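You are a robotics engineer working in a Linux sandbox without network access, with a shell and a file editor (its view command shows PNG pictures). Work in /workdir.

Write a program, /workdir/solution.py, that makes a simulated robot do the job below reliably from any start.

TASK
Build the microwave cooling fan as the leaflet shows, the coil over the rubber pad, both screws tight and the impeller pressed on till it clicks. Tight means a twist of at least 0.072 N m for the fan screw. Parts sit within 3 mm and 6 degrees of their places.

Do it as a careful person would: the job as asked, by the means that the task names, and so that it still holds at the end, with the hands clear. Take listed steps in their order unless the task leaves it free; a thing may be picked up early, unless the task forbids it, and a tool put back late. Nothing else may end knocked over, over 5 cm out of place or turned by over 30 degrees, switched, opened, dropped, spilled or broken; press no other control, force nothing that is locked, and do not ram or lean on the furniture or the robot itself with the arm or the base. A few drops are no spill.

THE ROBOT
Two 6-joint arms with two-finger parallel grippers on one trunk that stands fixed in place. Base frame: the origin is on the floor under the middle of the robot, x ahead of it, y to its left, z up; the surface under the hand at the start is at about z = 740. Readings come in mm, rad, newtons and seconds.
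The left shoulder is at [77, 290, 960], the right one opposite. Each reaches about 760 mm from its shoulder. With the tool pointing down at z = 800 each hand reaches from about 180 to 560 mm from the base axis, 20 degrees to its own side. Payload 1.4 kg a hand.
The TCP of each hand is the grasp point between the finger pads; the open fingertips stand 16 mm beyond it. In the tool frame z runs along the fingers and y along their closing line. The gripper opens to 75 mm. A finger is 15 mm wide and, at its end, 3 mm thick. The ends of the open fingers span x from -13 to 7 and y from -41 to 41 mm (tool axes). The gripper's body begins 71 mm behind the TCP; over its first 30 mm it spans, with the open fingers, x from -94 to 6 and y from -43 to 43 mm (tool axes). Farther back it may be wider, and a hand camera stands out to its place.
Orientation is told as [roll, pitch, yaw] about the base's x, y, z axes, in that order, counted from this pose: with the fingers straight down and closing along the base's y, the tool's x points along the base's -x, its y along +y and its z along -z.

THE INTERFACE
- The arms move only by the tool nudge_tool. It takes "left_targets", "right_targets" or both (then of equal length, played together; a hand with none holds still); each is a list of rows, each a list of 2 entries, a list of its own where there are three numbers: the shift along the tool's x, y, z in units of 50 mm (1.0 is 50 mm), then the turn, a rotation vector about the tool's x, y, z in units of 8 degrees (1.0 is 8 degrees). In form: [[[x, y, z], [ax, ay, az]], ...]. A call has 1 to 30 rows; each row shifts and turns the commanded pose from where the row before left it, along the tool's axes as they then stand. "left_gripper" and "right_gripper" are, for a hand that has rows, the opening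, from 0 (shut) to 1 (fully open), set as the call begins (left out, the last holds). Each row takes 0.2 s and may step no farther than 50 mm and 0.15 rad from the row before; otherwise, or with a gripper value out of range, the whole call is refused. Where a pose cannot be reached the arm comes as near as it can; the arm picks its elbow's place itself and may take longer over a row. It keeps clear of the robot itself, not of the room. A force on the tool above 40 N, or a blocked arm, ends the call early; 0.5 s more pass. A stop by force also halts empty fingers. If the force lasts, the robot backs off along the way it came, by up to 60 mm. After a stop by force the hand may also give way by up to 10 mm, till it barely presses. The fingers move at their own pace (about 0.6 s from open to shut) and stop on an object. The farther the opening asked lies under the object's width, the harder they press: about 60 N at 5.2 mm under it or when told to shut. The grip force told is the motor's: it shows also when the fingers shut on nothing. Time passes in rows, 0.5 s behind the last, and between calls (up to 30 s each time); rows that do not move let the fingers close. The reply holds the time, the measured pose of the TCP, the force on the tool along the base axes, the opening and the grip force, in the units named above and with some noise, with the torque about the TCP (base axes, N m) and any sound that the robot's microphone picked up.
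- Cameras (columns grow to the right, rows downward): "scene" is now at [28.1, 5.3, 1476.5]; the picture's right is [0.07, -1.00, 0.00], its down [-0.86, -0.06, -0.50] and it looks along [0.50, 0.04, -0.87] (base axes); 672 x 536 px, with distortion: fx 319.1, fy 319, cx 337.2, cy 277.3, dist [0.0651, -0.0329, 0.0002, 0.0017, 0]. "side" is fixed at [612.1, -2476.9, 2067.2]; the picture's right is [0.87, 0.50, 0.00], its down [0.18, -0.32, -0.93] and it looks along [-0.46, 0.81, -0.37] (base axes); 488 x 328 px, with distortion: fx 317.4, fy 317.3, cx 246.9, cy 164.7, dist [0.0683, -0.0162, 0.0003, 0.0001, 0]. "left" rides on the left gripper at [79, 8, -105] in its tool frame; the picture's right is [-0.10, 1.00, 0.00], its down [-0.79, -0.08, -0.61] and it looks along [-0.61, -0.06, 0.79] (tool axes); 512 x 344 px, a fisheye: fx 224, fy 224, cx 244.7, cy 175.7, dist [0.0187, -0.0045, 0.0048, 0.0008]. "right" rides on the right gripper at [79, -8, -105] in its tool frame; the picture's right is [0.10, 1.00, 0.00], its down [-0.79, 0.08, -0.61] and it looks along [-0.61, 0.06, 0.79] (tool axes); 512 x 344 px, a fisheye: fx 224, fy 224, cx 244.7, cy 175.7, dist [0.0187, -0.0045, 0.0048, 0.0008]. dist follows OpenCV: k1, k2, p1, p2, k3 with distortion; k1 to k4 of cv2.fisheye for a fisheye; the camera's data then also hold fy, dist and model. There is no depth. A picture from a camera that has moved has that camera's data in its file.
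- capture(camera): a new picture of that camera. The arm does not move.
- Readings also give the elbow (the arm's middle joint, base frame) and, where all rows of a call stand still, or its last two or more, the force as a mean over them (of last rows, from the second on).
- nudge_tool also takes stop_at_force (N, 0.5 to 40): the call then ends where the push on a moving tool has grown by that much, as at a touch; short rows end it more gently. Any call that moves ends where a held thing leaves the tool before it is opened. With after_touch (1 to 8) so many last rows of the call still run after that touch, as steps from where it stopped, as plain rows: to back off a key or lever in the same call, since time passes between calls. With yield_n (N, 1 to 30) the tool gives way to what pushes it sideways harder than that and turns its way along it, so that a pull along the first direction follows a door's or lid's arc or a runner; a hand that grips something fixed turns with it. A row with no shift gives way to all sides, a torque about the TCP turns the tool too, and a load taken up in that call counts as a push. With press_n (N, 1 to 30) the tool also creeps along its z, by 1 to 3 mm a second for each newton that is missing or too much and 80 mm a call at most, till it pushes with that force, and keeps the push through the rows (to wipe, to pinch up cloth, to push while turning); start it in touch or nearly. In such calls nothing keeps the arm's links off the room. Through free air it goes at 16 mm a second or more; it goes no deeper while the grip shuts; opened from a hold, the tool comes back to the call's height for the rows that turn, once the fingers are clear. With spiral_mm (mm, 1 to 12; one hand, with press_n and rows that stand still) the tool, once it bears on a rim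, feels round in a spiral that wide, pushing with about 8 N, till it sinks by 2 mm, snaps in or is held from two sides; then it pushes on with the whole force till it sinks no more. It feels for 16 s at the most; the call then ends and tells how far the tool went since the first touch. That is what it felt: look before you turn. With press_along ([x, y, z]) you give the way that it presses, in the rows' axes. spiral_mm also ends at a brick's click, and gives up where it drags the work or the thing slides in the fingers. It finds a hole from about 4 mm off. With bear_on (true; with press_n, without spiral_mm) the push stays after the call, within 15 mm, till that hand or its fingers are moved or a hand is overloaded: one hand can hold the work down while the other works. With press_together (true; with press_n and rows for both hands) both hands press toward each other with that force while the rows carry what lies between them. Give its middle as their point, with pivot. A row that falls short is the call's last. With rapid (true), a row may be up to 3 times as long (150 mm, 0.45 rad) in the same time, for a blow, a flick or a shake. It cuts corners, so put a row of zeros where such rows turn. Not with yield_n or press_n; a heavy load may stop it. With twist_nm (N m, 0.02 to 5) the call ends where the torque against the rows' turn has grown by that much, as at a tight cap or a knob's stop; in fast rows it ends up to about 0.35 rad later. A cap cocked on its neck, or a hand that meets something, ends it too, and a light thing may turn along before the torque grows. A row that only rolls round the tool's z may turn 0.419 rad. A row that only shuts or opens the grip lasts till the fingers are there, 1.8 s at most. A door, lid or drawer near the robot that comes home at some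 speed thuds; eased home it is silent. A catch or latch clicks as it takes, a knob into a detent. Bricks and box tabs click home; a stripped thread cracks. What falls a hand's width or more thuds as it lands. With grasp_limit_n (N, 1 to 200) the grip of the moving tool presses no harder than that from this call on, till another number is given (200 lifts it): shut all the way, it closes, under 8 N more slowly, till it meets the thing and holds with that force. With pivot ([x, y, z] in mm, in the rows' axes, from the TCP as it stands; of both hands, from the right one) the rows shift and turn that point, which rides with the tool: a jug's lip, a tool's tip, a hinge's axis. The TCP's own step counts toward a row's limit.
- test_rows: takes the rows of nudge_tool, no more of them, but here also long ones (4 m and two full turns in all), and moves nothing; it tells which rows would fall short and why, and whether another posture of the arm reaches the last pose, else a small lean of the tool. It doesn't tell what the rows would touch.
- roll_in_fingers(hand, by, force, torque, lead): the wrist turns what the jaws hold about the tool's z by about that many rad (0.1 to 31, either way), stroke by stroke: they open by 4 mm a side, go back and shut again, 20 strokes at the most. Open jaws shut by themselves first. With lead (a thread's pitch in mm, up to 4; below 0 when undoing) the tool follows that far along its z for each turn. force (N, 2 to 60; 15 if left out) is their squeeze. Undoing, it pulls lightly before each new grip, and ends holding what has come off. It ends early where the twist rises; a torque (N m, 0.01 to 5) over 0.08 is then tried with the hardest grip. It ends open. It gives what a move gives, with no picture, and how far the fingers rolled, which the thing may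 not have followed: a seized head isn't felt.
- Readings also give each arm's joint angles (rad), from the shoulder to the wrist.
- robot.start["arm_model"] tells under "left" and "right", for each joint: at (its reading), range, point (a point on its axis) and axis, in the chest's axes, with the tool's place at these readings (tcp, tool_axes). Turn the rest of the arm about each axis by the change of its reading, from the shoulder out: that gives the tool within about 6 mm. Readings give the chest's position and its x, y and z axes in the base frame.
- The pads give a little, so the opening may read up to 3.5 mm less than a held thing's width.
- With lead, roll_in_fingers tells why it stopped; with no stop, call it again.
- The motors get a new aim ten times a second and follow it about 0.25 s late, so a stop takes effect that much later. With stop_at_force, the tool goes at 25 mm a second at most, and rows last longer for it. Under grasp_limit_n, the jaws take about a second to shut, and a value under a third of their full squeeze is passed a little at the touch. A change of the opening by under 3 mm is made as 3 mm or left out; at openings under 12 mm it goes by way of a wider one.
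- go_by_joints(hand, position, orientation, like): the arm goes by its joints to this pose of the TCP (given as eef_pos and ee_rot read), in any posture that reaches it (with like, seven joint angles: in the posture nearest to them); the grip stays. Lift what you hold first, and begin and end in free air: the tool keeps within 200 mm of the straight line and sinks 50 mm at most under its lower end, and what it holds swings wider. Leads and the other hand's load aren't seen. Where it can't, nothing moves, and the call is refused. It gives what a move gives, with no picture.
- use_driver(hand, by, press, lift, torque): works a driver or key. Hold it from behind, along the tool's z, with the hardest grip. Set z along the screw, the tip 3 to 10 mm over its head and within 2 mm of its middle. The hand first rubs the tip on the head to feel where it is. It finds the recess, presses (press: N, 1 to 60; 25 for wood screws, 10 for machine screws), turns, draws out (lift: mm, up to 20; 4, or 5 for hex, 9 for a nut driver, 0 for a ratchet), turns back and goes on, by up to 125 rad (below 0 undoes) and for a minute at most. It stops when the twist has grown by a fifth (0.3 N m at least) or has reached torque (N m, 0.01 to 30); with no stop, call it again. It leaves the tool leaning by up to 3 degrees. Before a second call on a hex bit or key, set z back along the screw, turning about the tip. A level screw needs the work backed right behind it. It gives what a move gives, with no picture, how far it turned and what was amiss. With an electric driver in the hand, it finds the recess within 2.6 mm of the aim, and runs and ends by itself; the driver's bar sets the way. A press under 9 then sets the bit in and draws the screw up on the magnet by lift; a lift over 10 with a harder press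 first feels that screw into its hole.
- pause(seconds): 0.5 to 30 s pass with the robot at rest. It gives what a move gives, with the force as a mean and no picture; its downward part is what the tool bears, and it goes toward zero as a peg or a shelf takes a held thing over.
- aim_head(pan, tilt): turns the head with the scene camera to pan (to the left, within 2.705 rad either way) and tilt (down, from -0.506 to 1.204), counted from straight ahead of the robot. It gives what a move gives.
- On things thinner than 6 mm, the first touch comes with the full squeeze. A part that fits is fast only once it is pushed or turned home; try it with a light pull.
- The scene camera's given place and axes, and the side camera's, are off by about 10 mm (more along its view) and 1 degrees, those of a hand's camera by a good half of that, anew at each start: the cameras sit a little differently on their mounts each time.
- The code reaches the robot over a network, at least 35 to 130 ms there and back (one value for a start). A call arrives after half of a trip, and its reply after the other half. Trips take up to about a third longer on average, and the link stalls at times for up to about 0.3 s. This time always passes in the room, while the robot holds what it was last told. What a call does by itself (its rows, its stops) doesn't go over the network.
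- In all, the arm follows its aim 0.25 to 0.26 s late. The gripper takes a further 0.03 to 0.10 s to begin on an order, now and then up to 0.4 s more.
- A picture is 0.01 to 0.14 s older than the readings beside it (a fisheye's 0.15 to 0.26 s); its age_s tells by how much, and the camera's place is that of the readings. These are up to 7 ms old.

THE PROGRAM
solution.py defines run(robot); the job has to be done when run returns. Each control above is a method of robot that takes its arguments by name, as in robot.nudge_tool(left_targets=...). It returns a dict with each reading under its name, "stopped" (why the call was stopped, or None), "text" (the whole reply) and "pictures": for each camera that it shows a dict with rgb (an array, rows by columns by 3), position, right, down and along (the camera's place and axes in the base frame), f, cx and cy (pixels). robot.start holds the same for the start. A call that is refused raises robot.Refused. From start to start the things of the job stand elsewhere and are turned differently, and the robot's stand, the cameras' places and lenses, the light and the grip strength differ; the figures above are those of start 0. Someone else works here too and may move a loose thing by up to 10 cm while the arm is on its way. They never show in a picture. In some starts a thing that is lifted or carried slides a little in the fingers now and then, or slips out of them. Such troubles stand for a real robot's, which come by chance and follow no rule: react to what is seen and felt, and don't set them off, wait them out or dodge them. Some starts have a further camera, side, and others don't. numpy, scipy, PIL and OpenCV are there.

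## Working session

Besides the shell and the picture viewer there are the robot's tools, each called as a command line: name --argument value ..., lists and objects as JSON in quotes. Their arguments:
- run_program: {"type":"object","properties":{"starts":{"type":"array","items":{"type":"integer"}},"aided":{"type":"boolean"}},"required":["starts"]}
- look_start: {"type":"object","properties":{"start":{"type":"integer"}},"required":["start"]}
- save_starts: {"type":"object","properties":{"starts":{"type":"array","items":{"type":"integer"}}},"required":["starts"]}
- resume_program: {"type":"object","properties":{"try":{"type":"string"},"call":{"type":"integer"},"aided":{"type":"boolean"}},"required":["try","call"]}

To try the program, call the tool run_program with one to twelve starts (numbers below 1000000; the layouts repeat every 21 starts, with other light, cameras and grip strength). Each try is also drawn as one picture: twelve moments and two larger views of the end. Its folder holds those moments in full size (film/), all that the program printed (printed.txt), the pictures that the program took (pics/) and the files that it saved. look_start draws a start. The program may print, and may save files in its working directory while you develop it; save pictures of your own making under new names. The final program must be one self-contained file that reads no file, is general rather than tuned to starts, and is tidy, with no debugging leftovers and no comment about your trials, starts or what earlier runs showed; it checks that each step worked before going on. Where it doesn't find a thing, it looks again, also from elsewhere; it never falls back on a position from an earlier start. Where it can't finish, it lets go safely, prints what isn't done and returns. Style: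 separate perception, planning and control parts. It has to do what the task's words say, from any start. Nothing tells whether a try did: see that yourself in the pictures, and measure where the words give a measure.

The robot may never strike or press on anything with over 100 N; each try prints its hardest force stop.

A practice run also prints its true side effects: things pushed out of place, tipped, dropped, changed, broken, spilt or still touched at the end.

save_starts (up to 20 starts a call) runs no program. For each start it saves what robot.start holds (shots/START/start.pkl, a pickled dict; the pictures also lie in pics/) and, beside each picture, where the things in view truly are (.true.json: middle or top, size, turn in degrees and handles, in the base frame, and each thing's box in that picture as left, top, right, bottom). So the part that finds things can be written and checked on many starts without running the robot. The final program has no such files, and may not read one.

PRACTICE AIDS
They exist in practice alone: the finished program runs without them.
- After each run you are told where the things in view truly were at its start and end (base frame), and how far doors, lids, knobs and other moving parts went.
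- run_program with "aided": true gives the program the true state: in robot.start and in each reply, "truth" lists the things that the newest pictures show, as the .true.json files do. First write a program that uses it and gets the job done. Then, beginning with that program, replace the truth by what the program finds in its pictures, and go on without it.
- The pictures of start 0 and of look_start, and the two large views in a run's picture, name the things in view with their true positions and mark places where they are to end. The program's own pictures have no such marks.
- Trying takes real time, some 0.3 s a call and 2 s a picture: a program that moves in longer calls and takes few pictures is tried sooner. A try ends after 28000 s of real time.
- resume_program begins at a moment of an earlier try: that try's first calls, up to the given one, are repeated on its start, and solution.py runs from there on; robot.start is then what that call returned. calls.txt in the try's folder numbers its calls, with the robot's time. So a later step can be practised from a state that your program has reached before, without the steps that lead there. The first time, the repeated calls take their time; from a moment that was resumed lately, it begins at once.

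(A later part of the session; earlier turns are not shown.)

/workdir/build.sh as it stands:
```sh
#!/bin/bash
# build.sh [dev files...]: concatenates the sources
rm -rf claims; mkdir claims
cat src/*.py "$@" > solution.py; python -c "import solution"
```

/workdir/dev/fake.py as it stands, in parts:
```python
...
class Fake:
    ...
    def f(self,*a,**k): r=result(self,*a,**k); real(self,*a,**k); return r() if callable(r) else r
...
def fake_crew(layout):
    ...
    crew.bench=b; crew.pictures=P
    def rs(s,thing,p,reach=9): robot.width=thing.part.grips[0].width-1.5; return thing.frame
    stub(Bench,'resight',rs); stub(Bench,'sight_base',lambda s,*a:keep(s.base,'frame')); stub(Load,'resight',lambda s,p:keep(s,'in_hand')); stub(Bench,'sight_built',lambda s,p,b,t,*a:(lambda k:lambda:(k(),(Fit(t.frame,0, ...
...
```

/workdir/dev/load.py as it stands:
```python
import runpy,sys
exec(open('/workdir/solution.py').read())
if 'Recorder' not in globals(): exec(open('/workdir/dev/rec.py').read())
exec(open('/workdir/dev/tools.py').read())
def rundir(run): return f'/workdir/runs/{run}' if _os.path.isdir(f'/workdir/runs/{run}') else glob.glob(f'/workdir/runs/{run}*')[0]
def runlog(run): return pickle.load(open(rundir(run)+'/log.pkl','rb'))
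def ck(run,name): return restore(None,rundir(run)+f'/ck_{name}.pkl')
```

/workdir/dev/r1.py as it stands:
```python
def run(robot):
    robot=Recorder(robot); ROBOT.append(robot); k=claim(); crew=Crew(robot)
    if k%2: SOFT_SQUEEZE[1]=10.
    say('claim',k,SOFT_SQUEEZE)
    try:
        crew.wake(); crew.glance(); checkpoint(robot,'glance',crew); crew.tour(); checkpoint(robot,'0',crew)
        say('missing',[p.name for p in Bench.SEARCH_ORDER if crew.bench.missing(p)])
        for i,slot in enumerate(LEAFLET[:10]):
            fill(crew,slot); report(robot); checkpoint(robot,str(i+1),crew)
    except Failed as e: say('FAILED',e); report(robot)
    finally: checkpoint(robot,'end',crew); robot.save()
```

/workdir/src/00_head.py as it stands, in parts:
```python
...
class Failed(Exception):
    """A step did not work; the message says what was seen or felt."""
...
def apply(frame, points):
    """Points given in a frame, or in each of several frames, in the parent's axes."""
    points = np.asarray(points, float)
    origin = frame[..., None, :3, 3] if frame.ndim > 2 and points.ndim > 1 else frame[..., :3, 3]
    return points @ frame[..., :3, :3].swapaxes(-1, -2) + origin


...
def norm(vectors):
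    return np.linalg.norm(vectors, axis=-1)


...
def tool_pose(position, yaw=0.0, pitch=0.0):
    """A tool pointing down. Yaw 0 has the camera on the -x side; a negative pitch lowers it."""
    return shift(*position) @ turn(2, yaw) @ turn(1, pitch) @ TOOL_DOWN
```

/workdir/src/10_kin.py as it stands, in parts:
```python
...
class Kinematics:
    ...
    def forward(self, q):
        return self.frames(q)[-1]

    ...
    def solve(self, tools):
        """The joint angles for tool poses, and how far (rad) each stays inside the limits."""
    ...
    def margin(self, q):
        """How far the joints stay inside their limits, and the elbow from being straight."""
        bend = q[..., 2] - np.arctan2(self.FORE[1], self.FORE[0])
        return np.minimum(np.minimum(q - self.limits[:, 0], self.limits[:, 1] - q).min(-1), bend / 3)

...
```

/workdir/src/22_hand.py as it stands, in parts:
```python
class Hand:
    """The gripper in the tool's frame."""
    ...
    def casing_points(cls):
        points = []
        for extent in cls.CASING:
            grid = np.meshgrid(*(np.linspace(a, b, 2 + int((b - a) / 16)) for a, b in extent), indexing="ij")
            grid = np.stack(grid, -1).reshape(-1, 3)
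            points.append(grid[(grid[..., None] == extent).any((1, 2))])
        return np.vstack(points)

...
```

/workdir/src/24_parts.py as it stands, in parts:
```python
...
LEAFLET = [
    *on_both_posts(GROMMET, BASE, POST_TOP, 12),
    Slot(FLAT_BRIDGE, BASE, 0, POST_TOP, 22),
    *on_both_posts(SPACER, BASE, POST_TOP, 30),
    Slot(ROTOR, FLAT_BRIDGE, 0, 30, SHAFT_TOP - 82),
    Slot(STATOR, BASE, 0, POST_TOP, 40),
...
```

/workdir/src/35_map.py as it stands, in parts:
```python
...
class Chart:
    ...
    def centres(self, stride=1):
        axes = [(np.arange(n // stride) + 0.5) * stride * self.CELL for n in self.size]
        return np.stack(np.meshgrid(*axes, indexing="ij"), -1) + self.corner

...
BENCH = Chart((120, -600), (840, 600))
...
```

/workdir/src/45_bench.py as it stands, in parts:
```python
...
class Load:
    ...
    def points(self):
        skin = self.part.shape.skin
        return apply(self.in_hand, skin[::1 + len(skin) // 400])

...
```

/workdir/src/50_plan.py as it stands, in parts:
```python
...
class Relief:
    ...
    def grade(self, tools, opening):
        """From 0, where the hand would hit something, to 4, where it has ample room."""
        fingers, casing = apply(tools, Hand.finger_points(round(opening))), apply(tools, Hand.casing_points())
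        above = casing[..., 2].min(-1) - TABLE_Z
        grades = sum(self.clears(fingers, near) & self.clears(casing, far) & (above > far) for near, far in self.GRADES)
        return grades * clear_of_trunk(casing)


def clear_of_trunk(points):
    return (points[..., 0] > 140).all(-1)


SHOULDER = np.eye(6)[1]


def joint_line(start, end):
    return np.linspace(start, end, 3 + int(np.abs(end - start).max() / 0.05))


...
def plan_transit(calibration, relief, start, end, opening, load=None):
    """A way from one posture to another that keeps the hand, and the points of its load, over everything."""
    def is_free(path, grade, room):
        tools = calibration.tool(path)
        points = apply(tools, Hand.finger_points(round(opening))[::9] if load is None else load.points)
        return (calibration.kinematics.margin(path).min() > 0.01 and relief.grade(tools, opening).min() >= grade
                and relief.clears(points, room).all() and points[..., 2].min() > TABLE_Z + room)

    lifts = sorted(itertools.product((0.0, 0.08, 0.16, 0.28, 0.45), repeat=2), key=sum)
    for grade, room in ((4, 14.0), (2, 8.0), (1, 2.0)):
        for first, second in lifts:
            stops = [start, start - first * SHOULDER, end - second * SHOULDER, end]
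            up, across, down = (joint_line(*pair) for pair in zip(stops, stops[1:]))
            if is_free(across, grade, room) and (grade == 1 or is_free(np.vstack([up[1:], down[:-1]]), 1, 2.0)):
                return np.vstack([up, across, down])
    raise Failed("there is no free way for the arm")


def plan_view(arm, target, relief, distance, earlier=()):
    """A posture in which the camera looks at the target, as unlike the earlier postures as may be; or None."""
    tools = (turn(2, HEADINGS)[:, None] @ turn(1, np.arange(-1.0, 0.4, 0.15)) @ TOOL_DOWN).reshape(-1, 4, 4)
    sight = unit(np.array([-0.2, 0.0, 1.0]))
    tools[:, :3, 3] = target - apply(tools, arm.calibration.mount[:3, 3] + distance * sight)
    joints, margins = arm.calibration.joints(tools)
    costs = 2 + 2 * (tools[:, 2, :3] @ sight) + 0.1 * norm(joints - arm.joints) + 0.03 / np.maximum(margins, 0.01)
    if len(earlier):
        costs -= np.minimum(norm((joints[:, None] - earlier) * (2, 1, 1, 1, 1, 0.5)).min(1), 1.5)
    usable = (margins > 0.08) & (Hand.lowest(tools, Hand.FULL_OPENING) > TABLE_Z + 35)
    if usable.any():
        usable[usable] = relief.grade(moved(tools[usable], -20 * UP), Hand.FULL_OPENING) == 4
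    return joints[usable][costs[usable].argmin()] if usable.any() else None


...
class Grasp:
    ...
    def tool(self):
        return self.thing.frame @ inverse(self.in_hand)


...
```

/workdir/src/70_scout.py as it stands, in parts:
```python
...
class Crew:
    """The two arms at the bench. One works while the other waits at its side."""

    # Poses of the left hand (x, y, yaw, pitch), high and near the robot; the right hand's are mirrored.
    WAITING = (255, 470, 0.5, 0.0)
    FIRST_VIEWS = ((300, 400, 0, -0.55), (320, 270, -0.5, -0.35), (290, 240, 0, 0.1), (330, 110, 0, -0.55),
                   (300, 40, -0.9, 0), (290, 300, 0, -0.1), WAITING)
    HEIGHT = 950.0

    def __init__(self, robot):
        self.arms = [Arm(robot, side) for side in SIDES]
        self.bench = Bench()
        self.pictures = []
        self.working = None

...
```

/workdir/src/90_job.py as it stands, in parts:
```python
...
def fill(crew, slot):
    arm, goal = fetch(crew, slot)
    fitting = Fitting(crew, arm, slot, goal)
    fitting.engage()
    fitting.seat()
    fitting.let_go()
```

```bash
cd /workdir && cat > t.py <<'E'
exec(open('/workdir/dev/fake.py').read().split("if __name__")[0])
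say=lambda *a:None
import traceback
robot,crew=fake_crew(int(sys.argv[1]))
try:
    for slot in LEAFLET: fill(crew,slot)
except Failed:
    tb=sys.exc_info()[2]; print([f.name for f in traceback.extract_tb(tb)],slot.part.name)
    while tb.tb_next: tb=tb.tb_next
    L=tb.tb_frame.f_locals; c=L['calibration']; R=L['relief']
    for q in(L['start'],L['end']):
        T=c.tool(q); print(q,T[:3,3],R.grade(T[None],L['opening']),apply(T,Hand.casing_points())[:,0].min(),c.kinematics.margin(q))
    up=joint_line(L['start']-.28*SHOULDER,L['end']-.28*SHOULDER); print(R.grade(c.tool(up),L['opening']),c.kinematics.margin(up))
E
python t.py 5
```

```text
['<module>', 'fill', 'fetch', 'pick', 'approach', 'travel', 'plan_transit'] collar
[-0.72  0.14  1.81  1.26  1.56 -0.26] [ 255.55 -469.79  949.88] [4] 150.98129799713575 0.27376668541052585
[ 0.29  1.09  0.97  0.64  1.59 -0.  ] [ 604.16 -119.56  790.14] [4] 443.67282387719 0.24468305183515718
[0 0 4 4 4 4 4 4 4 4 4 4 0 0 0 0 0 0 0 1 4 4 4] [0.27 0.3  0.33 0.36 0.39 0.42 0.44 0.44 0.42 0.41 0.4  0.38 0.37 0.36 0.35 0.33 0.32 0.31 0.3  0.28 0.27 0.26 0.24]
```

```bash
cd /workdir && python - <<'E'
f='src/50_plan.py'; s=open(f).read()
i=s.index('    lifts = sorted('); j=s.index('def plan_view')
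s=s[:i]+'''    lifts = sorted(itertools.product((0.0, 0.08, 0.16, 0.28, 0.45), repeat=2), key=sum)
    folded = [np.r_[q[0], FOLDED, q[5]] for q in (start, end)]
    for (grade, room), detour in itertools.product(((4, 14.0), (2, 8.0), (1, 2.0)), ([], folded)):
        for first, second in lifts:
            stops = [start, start - first * SHOULDER, *detour, end - second * SHOULDER, end]
            up, *across, down = (joint_line(*pair) for pair in zip(stops, stops[1:]))
            if is_free(np.vstack(across), grade, room) and (grade == 1 or is_free(np.vstack([up[1:], down[:-1]]), 1, 2.0)):
                return np.vstack([up, *across, down])
    raise Failed("there is no free way for the arm")


'''+s[j:]
s=s.replace("SHOULDER = np.eye(6)[1]\n","SHOULDER = np.eye(6)[1]\nFOLDED = (0.22, 1.74, 1.2, np.pi / 2)\n")
s=s.replace("    return (points[..., 0] > 140).all(-1)","    return (points[..., 0] > np.where(np.abs(points[..., 1]) < 380, 130, 60)).all(-1)")
open(f,'w').write(s)
E
./build.sh dev/rec.py dev/r1.py; for k in 5 3 4 7 8 9 2; do python dev/fake.py $k 14 | tail -1; done
```

```text
impeller t 423 calls 287 cpu 18
impeller t 436 calls 300 cpu 20
FAILED there is no free way for the arm
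FAILED the fingers did not get hold of the flat bridge
impeller t 463 calls 320 cpu 26
impeller t 504 calls 346 cpu 30
impeller t 479 calls 329 cpu 24
```

```bash
cd /workdir && python t.py 4; sed -i 's/robot.width=thing.part.grips\[0\].width-1.5; //' dev/fake.py; sed -i 's/^    stub(Bench,.resight.,rs)/    global pick; real=pick\n    def pick(crew,g): robot.width=g.grip.width-1.5; return real(crew,g)\n&/' dev/fake.py;  python dev/fake.py 7 14 | tail -1
```

```text
['<module>', 'fill', 'fetch', 'pick', 'approach', 'travel', 'plan_transit'] flat bridge
[-0.65  0.15  1.79  1.18  1.57 -0.23] [ 254.9  -469.63  949.94] [4] 150.64262222019653 0.3565940170252233
[0.92 1.2  0.71 0.68 1.64 0.1 ] [439.17 151.97 789.89] [4] 300.41272073308403 0.15690001720138344
[4 4 4 4 4 4 4 0 0 0 0 0 0 0 0 0 0 0 0 0 0 4 4 4 4 4 4 4 4 4 4 4 4 4] [0.36 0.37 0.39 0.4  0.42 0.43 0.45 0.44 0.43 0.42 0.41 0.4  0.39 0.38 0.36 0.35 0.34 0.33 0.32 0.31 0.3  0.29 0.28 0.27 0.26 0.24 0.23 0.22 0.21 0.2  0.19 0.18 0.17
 0.16]
impeller t 422 calls 295 cpu 19
```

```bash
cd /workdir && cat >> t.py <<'E'
    F=L['folded']
    for a,b in zip([L['start']]+F,F+[L['end']-.28*SHOULDER]):
        p=joint_line(a,b); T=c.tool(p); print(R.grade(T,L['opening']),T[[0,-1],:3,3].round().tolist(),apply(T,Hand.casing_points())[...,0].min())
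E
python t.py 4 | tail -4
```

```text
 0.16]
[4 4 4 4] [[255.0, -470.0, 950.0], [262.0, -476.0, 944.0]] 150.64262222019653
[4 4 4 4 4 4 0 0 0 0 0 0 0 0 0 0 0 3 4 4 4 4 4 4 4 4 4 4 4 4 4 4 4 4] [[262.0, -476.0, 944.0], [225.0, -90.0, 940.0]] 130.16397749621558
[4 4 4 4 4 4 4 4 4 4 4 4 4 4 4 4 4 4 4 4 4 4 4] [[225.0, -90.0, 940.0], [453.0, 172.0, 954.0]] 130.16397749621558
```

```bash
cd /workdir && python - <<'E'
exec(open('/workdir/dev/load.py').read())
arms,b,T=ck('016_start4','bench'); k=arms['right'].kinematics
print(k.limits)
for r,p in((215,-.1),(225,-.2),(225,-.1)):
    q,m=k.solve(tool_pose((60+r,-300,950),0,p)); P=apply(k.forward(q),Hand.casing_points()); print(q,m,P[:,0].min(),P[:,0].max())
H=b.clutter>1000; C=BENCH.centres()[H]; print(norm(C-(60,-300)).min())
E
```

```text
[[-2.58  3.02]
 [-1.54  2.06]
 [ 0.03  3.05]
 [-1.54  1.54]
 [ 0.03  3.11]
 [-2.06  2.06]]
[ 0.   -0.14  2.06  1.12  1.57 -0.  ] 0.4167293090710691 159.33322997779175 362.83988678726524
[ 0.   -0.19  2.1   1.03  1.57 -0.  ] 0.5039343633535049 156.82216408729468 365.8021064617582
[ 0.   -0.1   2.02  1.11  1.57 -0.  ] 0.4214839911466919 169.33322997779175 372.8398867872652
331.26726370107866
```

```bash
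cd /workdir && python - <<'E'
f='src/50_plan.py'; s=open(f).read()
s=s.replace("FOLDED = (0.22, 1.74, 1.2, np.pi / 2)","FOLDED = (-0.14, 2.06, 1.12, np.pi / 2, 0.0)").replace("np.r_[q[0], FOLDED, q[5]]","np.r_[np.clip(q[0], -0.9, 0.9), FOLDED]").replace("< 380, 130, 60","< 380, 112, 60")
open(f,'w').write(s)
E
sed -i 's/(290, 300, 0, -0.1), WAITING/(275, 300, 0, -0.1), WAITING/' src/70_scout.py
./build.sh dev/rec.py dev/r1.py; python dev/fake.py 4 14 | tail -1; ./build.sh dev/rec.py dev/r1.py
```

```text
FAILED there is no free way for the arm
```

run_program --starts '[1,5]' --aided true

```text
start 1: the program ran to its end; ended at 236 s after 110 calls; force stops 0; side effects: none; picture: runs/018_start1/film.png
truly, at the start (base frame, mm): fan base middle [462.0, -37.0, 776.0], turned -91.0 degrees; rubber grommet middle [271.0, -81.0, 745.0], turned -16.0 degrees; brass spacer middle [360.0, -179.0, 745.0], turned -62.0 degrees; brass spacer middle [370.0, 218.0, 745.0], turned 91.0 degrees; rubber grommet middle [249.0, -10.0, 745.0], turned -174.0 degrees; brass spacer middle [370.0, 108.0, 745.0], turned 52.0 degrees; brass spacer middle [272.0, 249.0, 745.0], turned 45.0 degrees; flat bearing bridge middle [350.0, 290.0, 744.0], turned -164.0 degrees; fan rotor middle [305.0, 163.0, 781.0], turned 53.0 degrees; fan stator middle [338.0, -3.0, 754.0], turned 166.0 degrees; blue bearing bridge middle [231.0, 125.0, 746.0], turned -88.0 degrees; thrust collar middle [333.0, -88.0, 745.0], turned -10.0 degrees; fan impeller middle [523.0, -188.0, 753.0], turned 81.0 degrees; fan screw middle [369.0, -134.0, 744.0], turned -176.0 degrees; fan screw middle [428.0, -185.0, 744.0], turned 96.0 degrees; stator rest middle [446.0, 260.0, 745.0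], turned -90.0 degrees
truly, at the end (base frame, mm): fan base middle [462.0, -37.0, 776.0], turned -91.0 degrees; brass spacer middle [370.0, 218.0, 745.0], turned 91.0 degrees; rubber grommet middle [249.0, -10.0, 745.0], turned -174.0 degrees; brass spacer middle [370.0, 108.0, 745.0], turned 52.0 degrees; brass spacer middle [272.0, 249.0, 745.0], turned 45.0 degrees; flat bearing bridge middle [350.0, 290.0, 744.0], turned -164.0 degrees; fan rotor middle [305.0, 163.0, 781.0], turned 53.0 degrees; fan stator middle [338.0, -3.0, 754.0], turned 166.0 degrees; blue bearing bridge middle [231.0, 125.0, 746.0], turned -88.0 degrees; thrust collar middle [333.0, -88.0, 745.0], turned -10.0 degrees; fan impeller middle [523.0, -188.0, 753.0], turned 81.0 degrees; fan screw block middle [392.0, -250.0, 748.0], turned -90.0 degrees; rotor block middle [502.0, 140.0, 749.0], turned -90.0 degrees; stator rest middle [446.0, 260.0, 745.0], turned -90.0 degrees; green screwdriver middle [493.0, -377.0, 755.0], turned 31.0 degrees

start 5: the program ran to its end; ended at 517 s after 295 calls; force stops 0; side effects: fm rotor is still touched; picture: runs/018_start5/film.png
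truly, at the start (base frame, mm): fan base middle [362.0, -56.0, 776.0], turned 51.0 degrees; rubber grommet middle [605.0, 45.0, 745.0], turned -8.0 degrees; brass spacer middle [549.0, -170.0, 745.0], turned -168.0 degrees; brass spacer middle [559.0, 126.0, 745.0], turned 35.0 degrees; rubber grommet middle [518.0, -79.0, 745.0], turned -172.0 degrees; brass spacer middle [581.0, -62.0, 745.0], turned 124.0 degrees; brass spacer middle [537.0, 193.0, 745.0], turned -80.0 degrees; flat bearing bridge middle [594.0, 218.0, 744.0], turned 95.0 degrees; fan rotor middle [513.0, 160.0, 781.0], turned 43.0 degrees; fan stator middle [496.0, 28.0, 754.0], turned 73.0 degrees; blue bearing bridge middle [254.0, -133.0, 746.0], turned 23.0 degrees; thrust collar middle [602.0, -135.0, 745.0], turned -158.0 degrees; fan impeller middle [379.0, -261.0, 753.0], turned -4.0 degrees; fan screw middle [308.0, 70.0, 744.0], turned 134.0 degrees; fan screw middle [209.0, -100.0, 743.0], turned -153.0 degrees; fan screw block middle [277.0, -206.0, 748.0], turned -135.0 degrees
truly, at the end (base frame, mm): fan base middle [362.0, -56.0, 776.0], turned 51.0 degrees; brass spacer middle [378.0, -40.0, 775.0], turned 49.0 degrees; brass spacer middle [559.0, 126.0, 745.0], turned 35.0 degrees; rubber grommet middle [350.0, -75.0, 757.0], turned -11.0 degrees; brass spacer middle [581.0, -62.0, 745.0], turned 124.0 degrees; brass spacer middle [350.0, -75.0, 775.0], turned -116.0 degrees; flat bearing bridge middle [364.0, -58.0, 766.0], turned 51.0 degrees; fan rotor middle [359.0, -60.0, 816.0], turned 11.0 degrees; fan stator middle [496.0, 28.0, 754.0], turned 73.0 degrees; blue bearing bridge middle [254.0, -133.0, 746.0], turned 23.0 degrees; thrust collar middle [602.0, -135.0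, 745.0], turned -158.0 degrees; fan impeller middle [379.0, -261.0, 753.0], turned -4.0 degrees; fan screw middle [308.0, 70.0, 744.0], turned 134.0 degrees; fan screw middle [209.0, -100.0, 743.0], turned -153.0 degrees; fan screw block middle [277.0, -206.0, 748.0], turned -135.0 degrees; green screwdriver middle [268.0, -320.0, 755.0], turned -54.0 degrees
```

```bash
cd /workdir; cut -c1-210 runs/018_start1/say.txt | head -70
```

```text
claim 0 [10.0, 4.0]
    >> [2] nudge_tool left joints allow a turn about the tool's z of: [1.92, -2.269]
    >> [4] nudge_tool left joints allow a turn about the tool's z of: [1.92, -2.269]
    >> [7] nudge_tool right joints allow a turn about the tool's z of: [2.269, -1.92]
    >> [9] nudge_tool right joints allow a turn about the tool's z of: [2.269, -1.92]
    >> [11] nudge_tool left joints allow a turn about the tool's z of: [1.745, -2.618]
    >> [13] nudge_tool left joints allow a turn about the tool's z of: [1.745, -2.618]
    >> [15] nudge_tool left joints allow a turn about the tool's z of: [2.443, -1.92]
    >> [17] nudge_tool left joints allow a turn about the tool's z of: [2.793, -1.396]
    >> [19] nudge_tool left joints allow a turn about the tool's z of: [2.094, -2.094]
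    >> [21] nudge_tool left joints allow a turn about the tool's z of: [2.094, -2.094]
    >> [23] nudge_tool left joints allow a turn about the tool's z of: [1.92, -2.269]
    >> [25] nudge_tool right joints allow a turn about the tool's z of: [2.618, -1.745]
    >> [27] nudge_tool right joints allow a turn about the tool's z of: [2.618, -1.745]
    >> [29] nudge_tool right joints allow a turn about the tool's z of: [1.92, -2.443]
    >> [31] nudge_tool right joints allow a turn about the tool's z of: [1.396, -2.793]
    >> [33] nudge_tool right joints allow a turn about the tool's z of: [2.094, -2.094]
    >> [35] nudge_tool right joints allow a turn about the tool's z of: [2.094, -2.094]
    >> [37] nudge_tool right joints allow a turn about the tool's z of: [2.269, -1.92]
CHECKPOINT glance call 38 t 57.9 cpu 6
    >> [39] nudge_tool left joints allow a turn about the tool's z of: [4.014, -0.175]
    >> [41] nudge_tool left joints allow a turn about the tool's z of: [0.698, -3.491]
    >> [42] nudge_tool left joints allow a turn about the tool's z of: [0.0, -0.873]
    >> [44] nudge_tool left joints allow a turn about the tool's z of: [0.873, -3.316]
    >> [46] nudge_tool left joints allow a turn about the tool's z of: [2.793, -1.222]
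    >> [48] nudge_tool left joints allow a turn about the tool's z of: [1.745, -2.443]
    >> [50] nudge_tool left joints allow a turn about the tool's z of: [1.745, -2.443]
    >> [52] nudge_tool left joints allow a turn about the tool's z of: [0.175, -0.175]
    >> [54] nudge_tool left joints allow a turn about the tool's z of: [1.745, -2.443]
    >> [55] nudge_tool right joints allow a turn about the tool's z of: [0.175, -3.84]
    >> [57] nudge_tool right joints allow a turn about the tool's z of: [1.047, -0.698]
    >> [58] nudge_tool right joints allow a turn about the tool's z of: [0.698, -0.175]
    >> [60] nudge_tool right joints allow a turn about the tool's z of: [3.316, -0.698]
    >> [62] nudge_tool right joints allow a turn about the tool's z of: [1.745, -2.443]
    >> [64] nudge_tool right joints allow a turn about the tool's z of: [2.094, -1.92]
    >> [66] nudge_tool right joints allow a turn about the tool's z of: [1.047, -0.175]
    >> [68] nudge_tool right joints allow a turn about the tool's z of: [2.443, -1.745]
CHECKPOINT 0 call 69 t 141.6 cpu 22
missing []
[69] PLAN grommet right  cost 0.5 [269.77 -79.37 745.98] tilt 0.00 0.00 J6 -1.7 grip 18
    >> [70] nudge_tool right joints allow a turn about the tool's z of: [0.524, -3.665]
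    [71] resight grommet q0.80 n91 d [ 1.6  1.5 -0.2] [0 0 0] colour 0.35 [np.float64(0.8)]
    >> [72] nudge_tool right joints allow a turn about the tool's z of: [0.524, -3.142]
    [73] resight grommet q0.73 n91 d [-0.3  0.5 -0.3] [0 0 0] colour 0.37 [np.float64(0.73)]
    [73] contact above 0.8 error [0.18 2.33 0.6 ]
    >> [74] nudge_tool right joints allow a turn about the tool's z of: [0.524, -3.665]
    [74] closed 16.2 7.0 N [ 0.18  0.   16.62]
    >> [75] nudge_tool right joints allow a turn about the tool's z of: [0.524, -3.665]
    >> [76] nudge_tool right joints allow a turn about the tool's z of: [0.524, -3.665]
    [76] lifted 15.7 7.5 N
    >> [77] nudge_tool right joints allow a turn about the tool's z of: [0.698, -0.349]
    [78] held grommet q0.34 n52 d [0.1 0.  0.1] [ 0 17  0]  [ 0.23  0.02 16.68]
    [78] base q0.75 n315 d [-0.1  0.3 -0. ] [-3  0 -2]
    [78] look: off entry [ 0.4  -0.16 26.21] turn [15. -9. -0.] open 15.7
    >> [79] nudge_tool right joints allow a turn about the tool's z of: [0.873, -0.349]
    [80] held grommet q0.37 n52 d [0.  0.  0.1] [ 0 12  0]  [ 0.27  0.04 16.79]
    [80] base q0.78 n278 d [-0.8  0.9  0.3] [-5  2  2]
    [80] look: off entry [0.56 1.35 5.94] turn [18. -4. -2.] open 15.7
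    >> [81] nudge_tool right joints allow a turn about the tool's z of: [0.873, -0.349]
    >> [82] nudge_tool right joints allow a turn about the tool's z of: [0.873, -0.349]
    >> [83] nudge_tool right joints allow a turn about the tool's z of: [0.873, -0.175]
    >> [84] nudge_tool right joints allow a turn about the tool's z of: [0.873, -0.175]
    [84] trim miss 1.45 dip depth 0.1 [-1.66 -0.96 -0.09]
    >> [85] nudge_tool right joints allow a turn about the tool's z of: [0.873, -0.175]
    [85] rub depth 0.8 [-1.28 -1.02 -0.76]
    [86] held grommet q0.39 n53 d [ 0.   0.  -0.4] [ 0 32  0]  [ 0.3   0.08 16.4 ]
    [86] base q0.78 n274 d [ 0.1 -0.1  0.3] [-3  3  2]
    [86] look: off entry [-1.45 -1.17 -0.35] turn [ 22. -24.  14.] open 15.9
    >> [87] nudge_tool right joints allow a turn about the tool's z of: [0.698, -0.349]
    >> [88] nudge_tool right joints allow a turn about the tool's z of: [0.698, -0.349]
```

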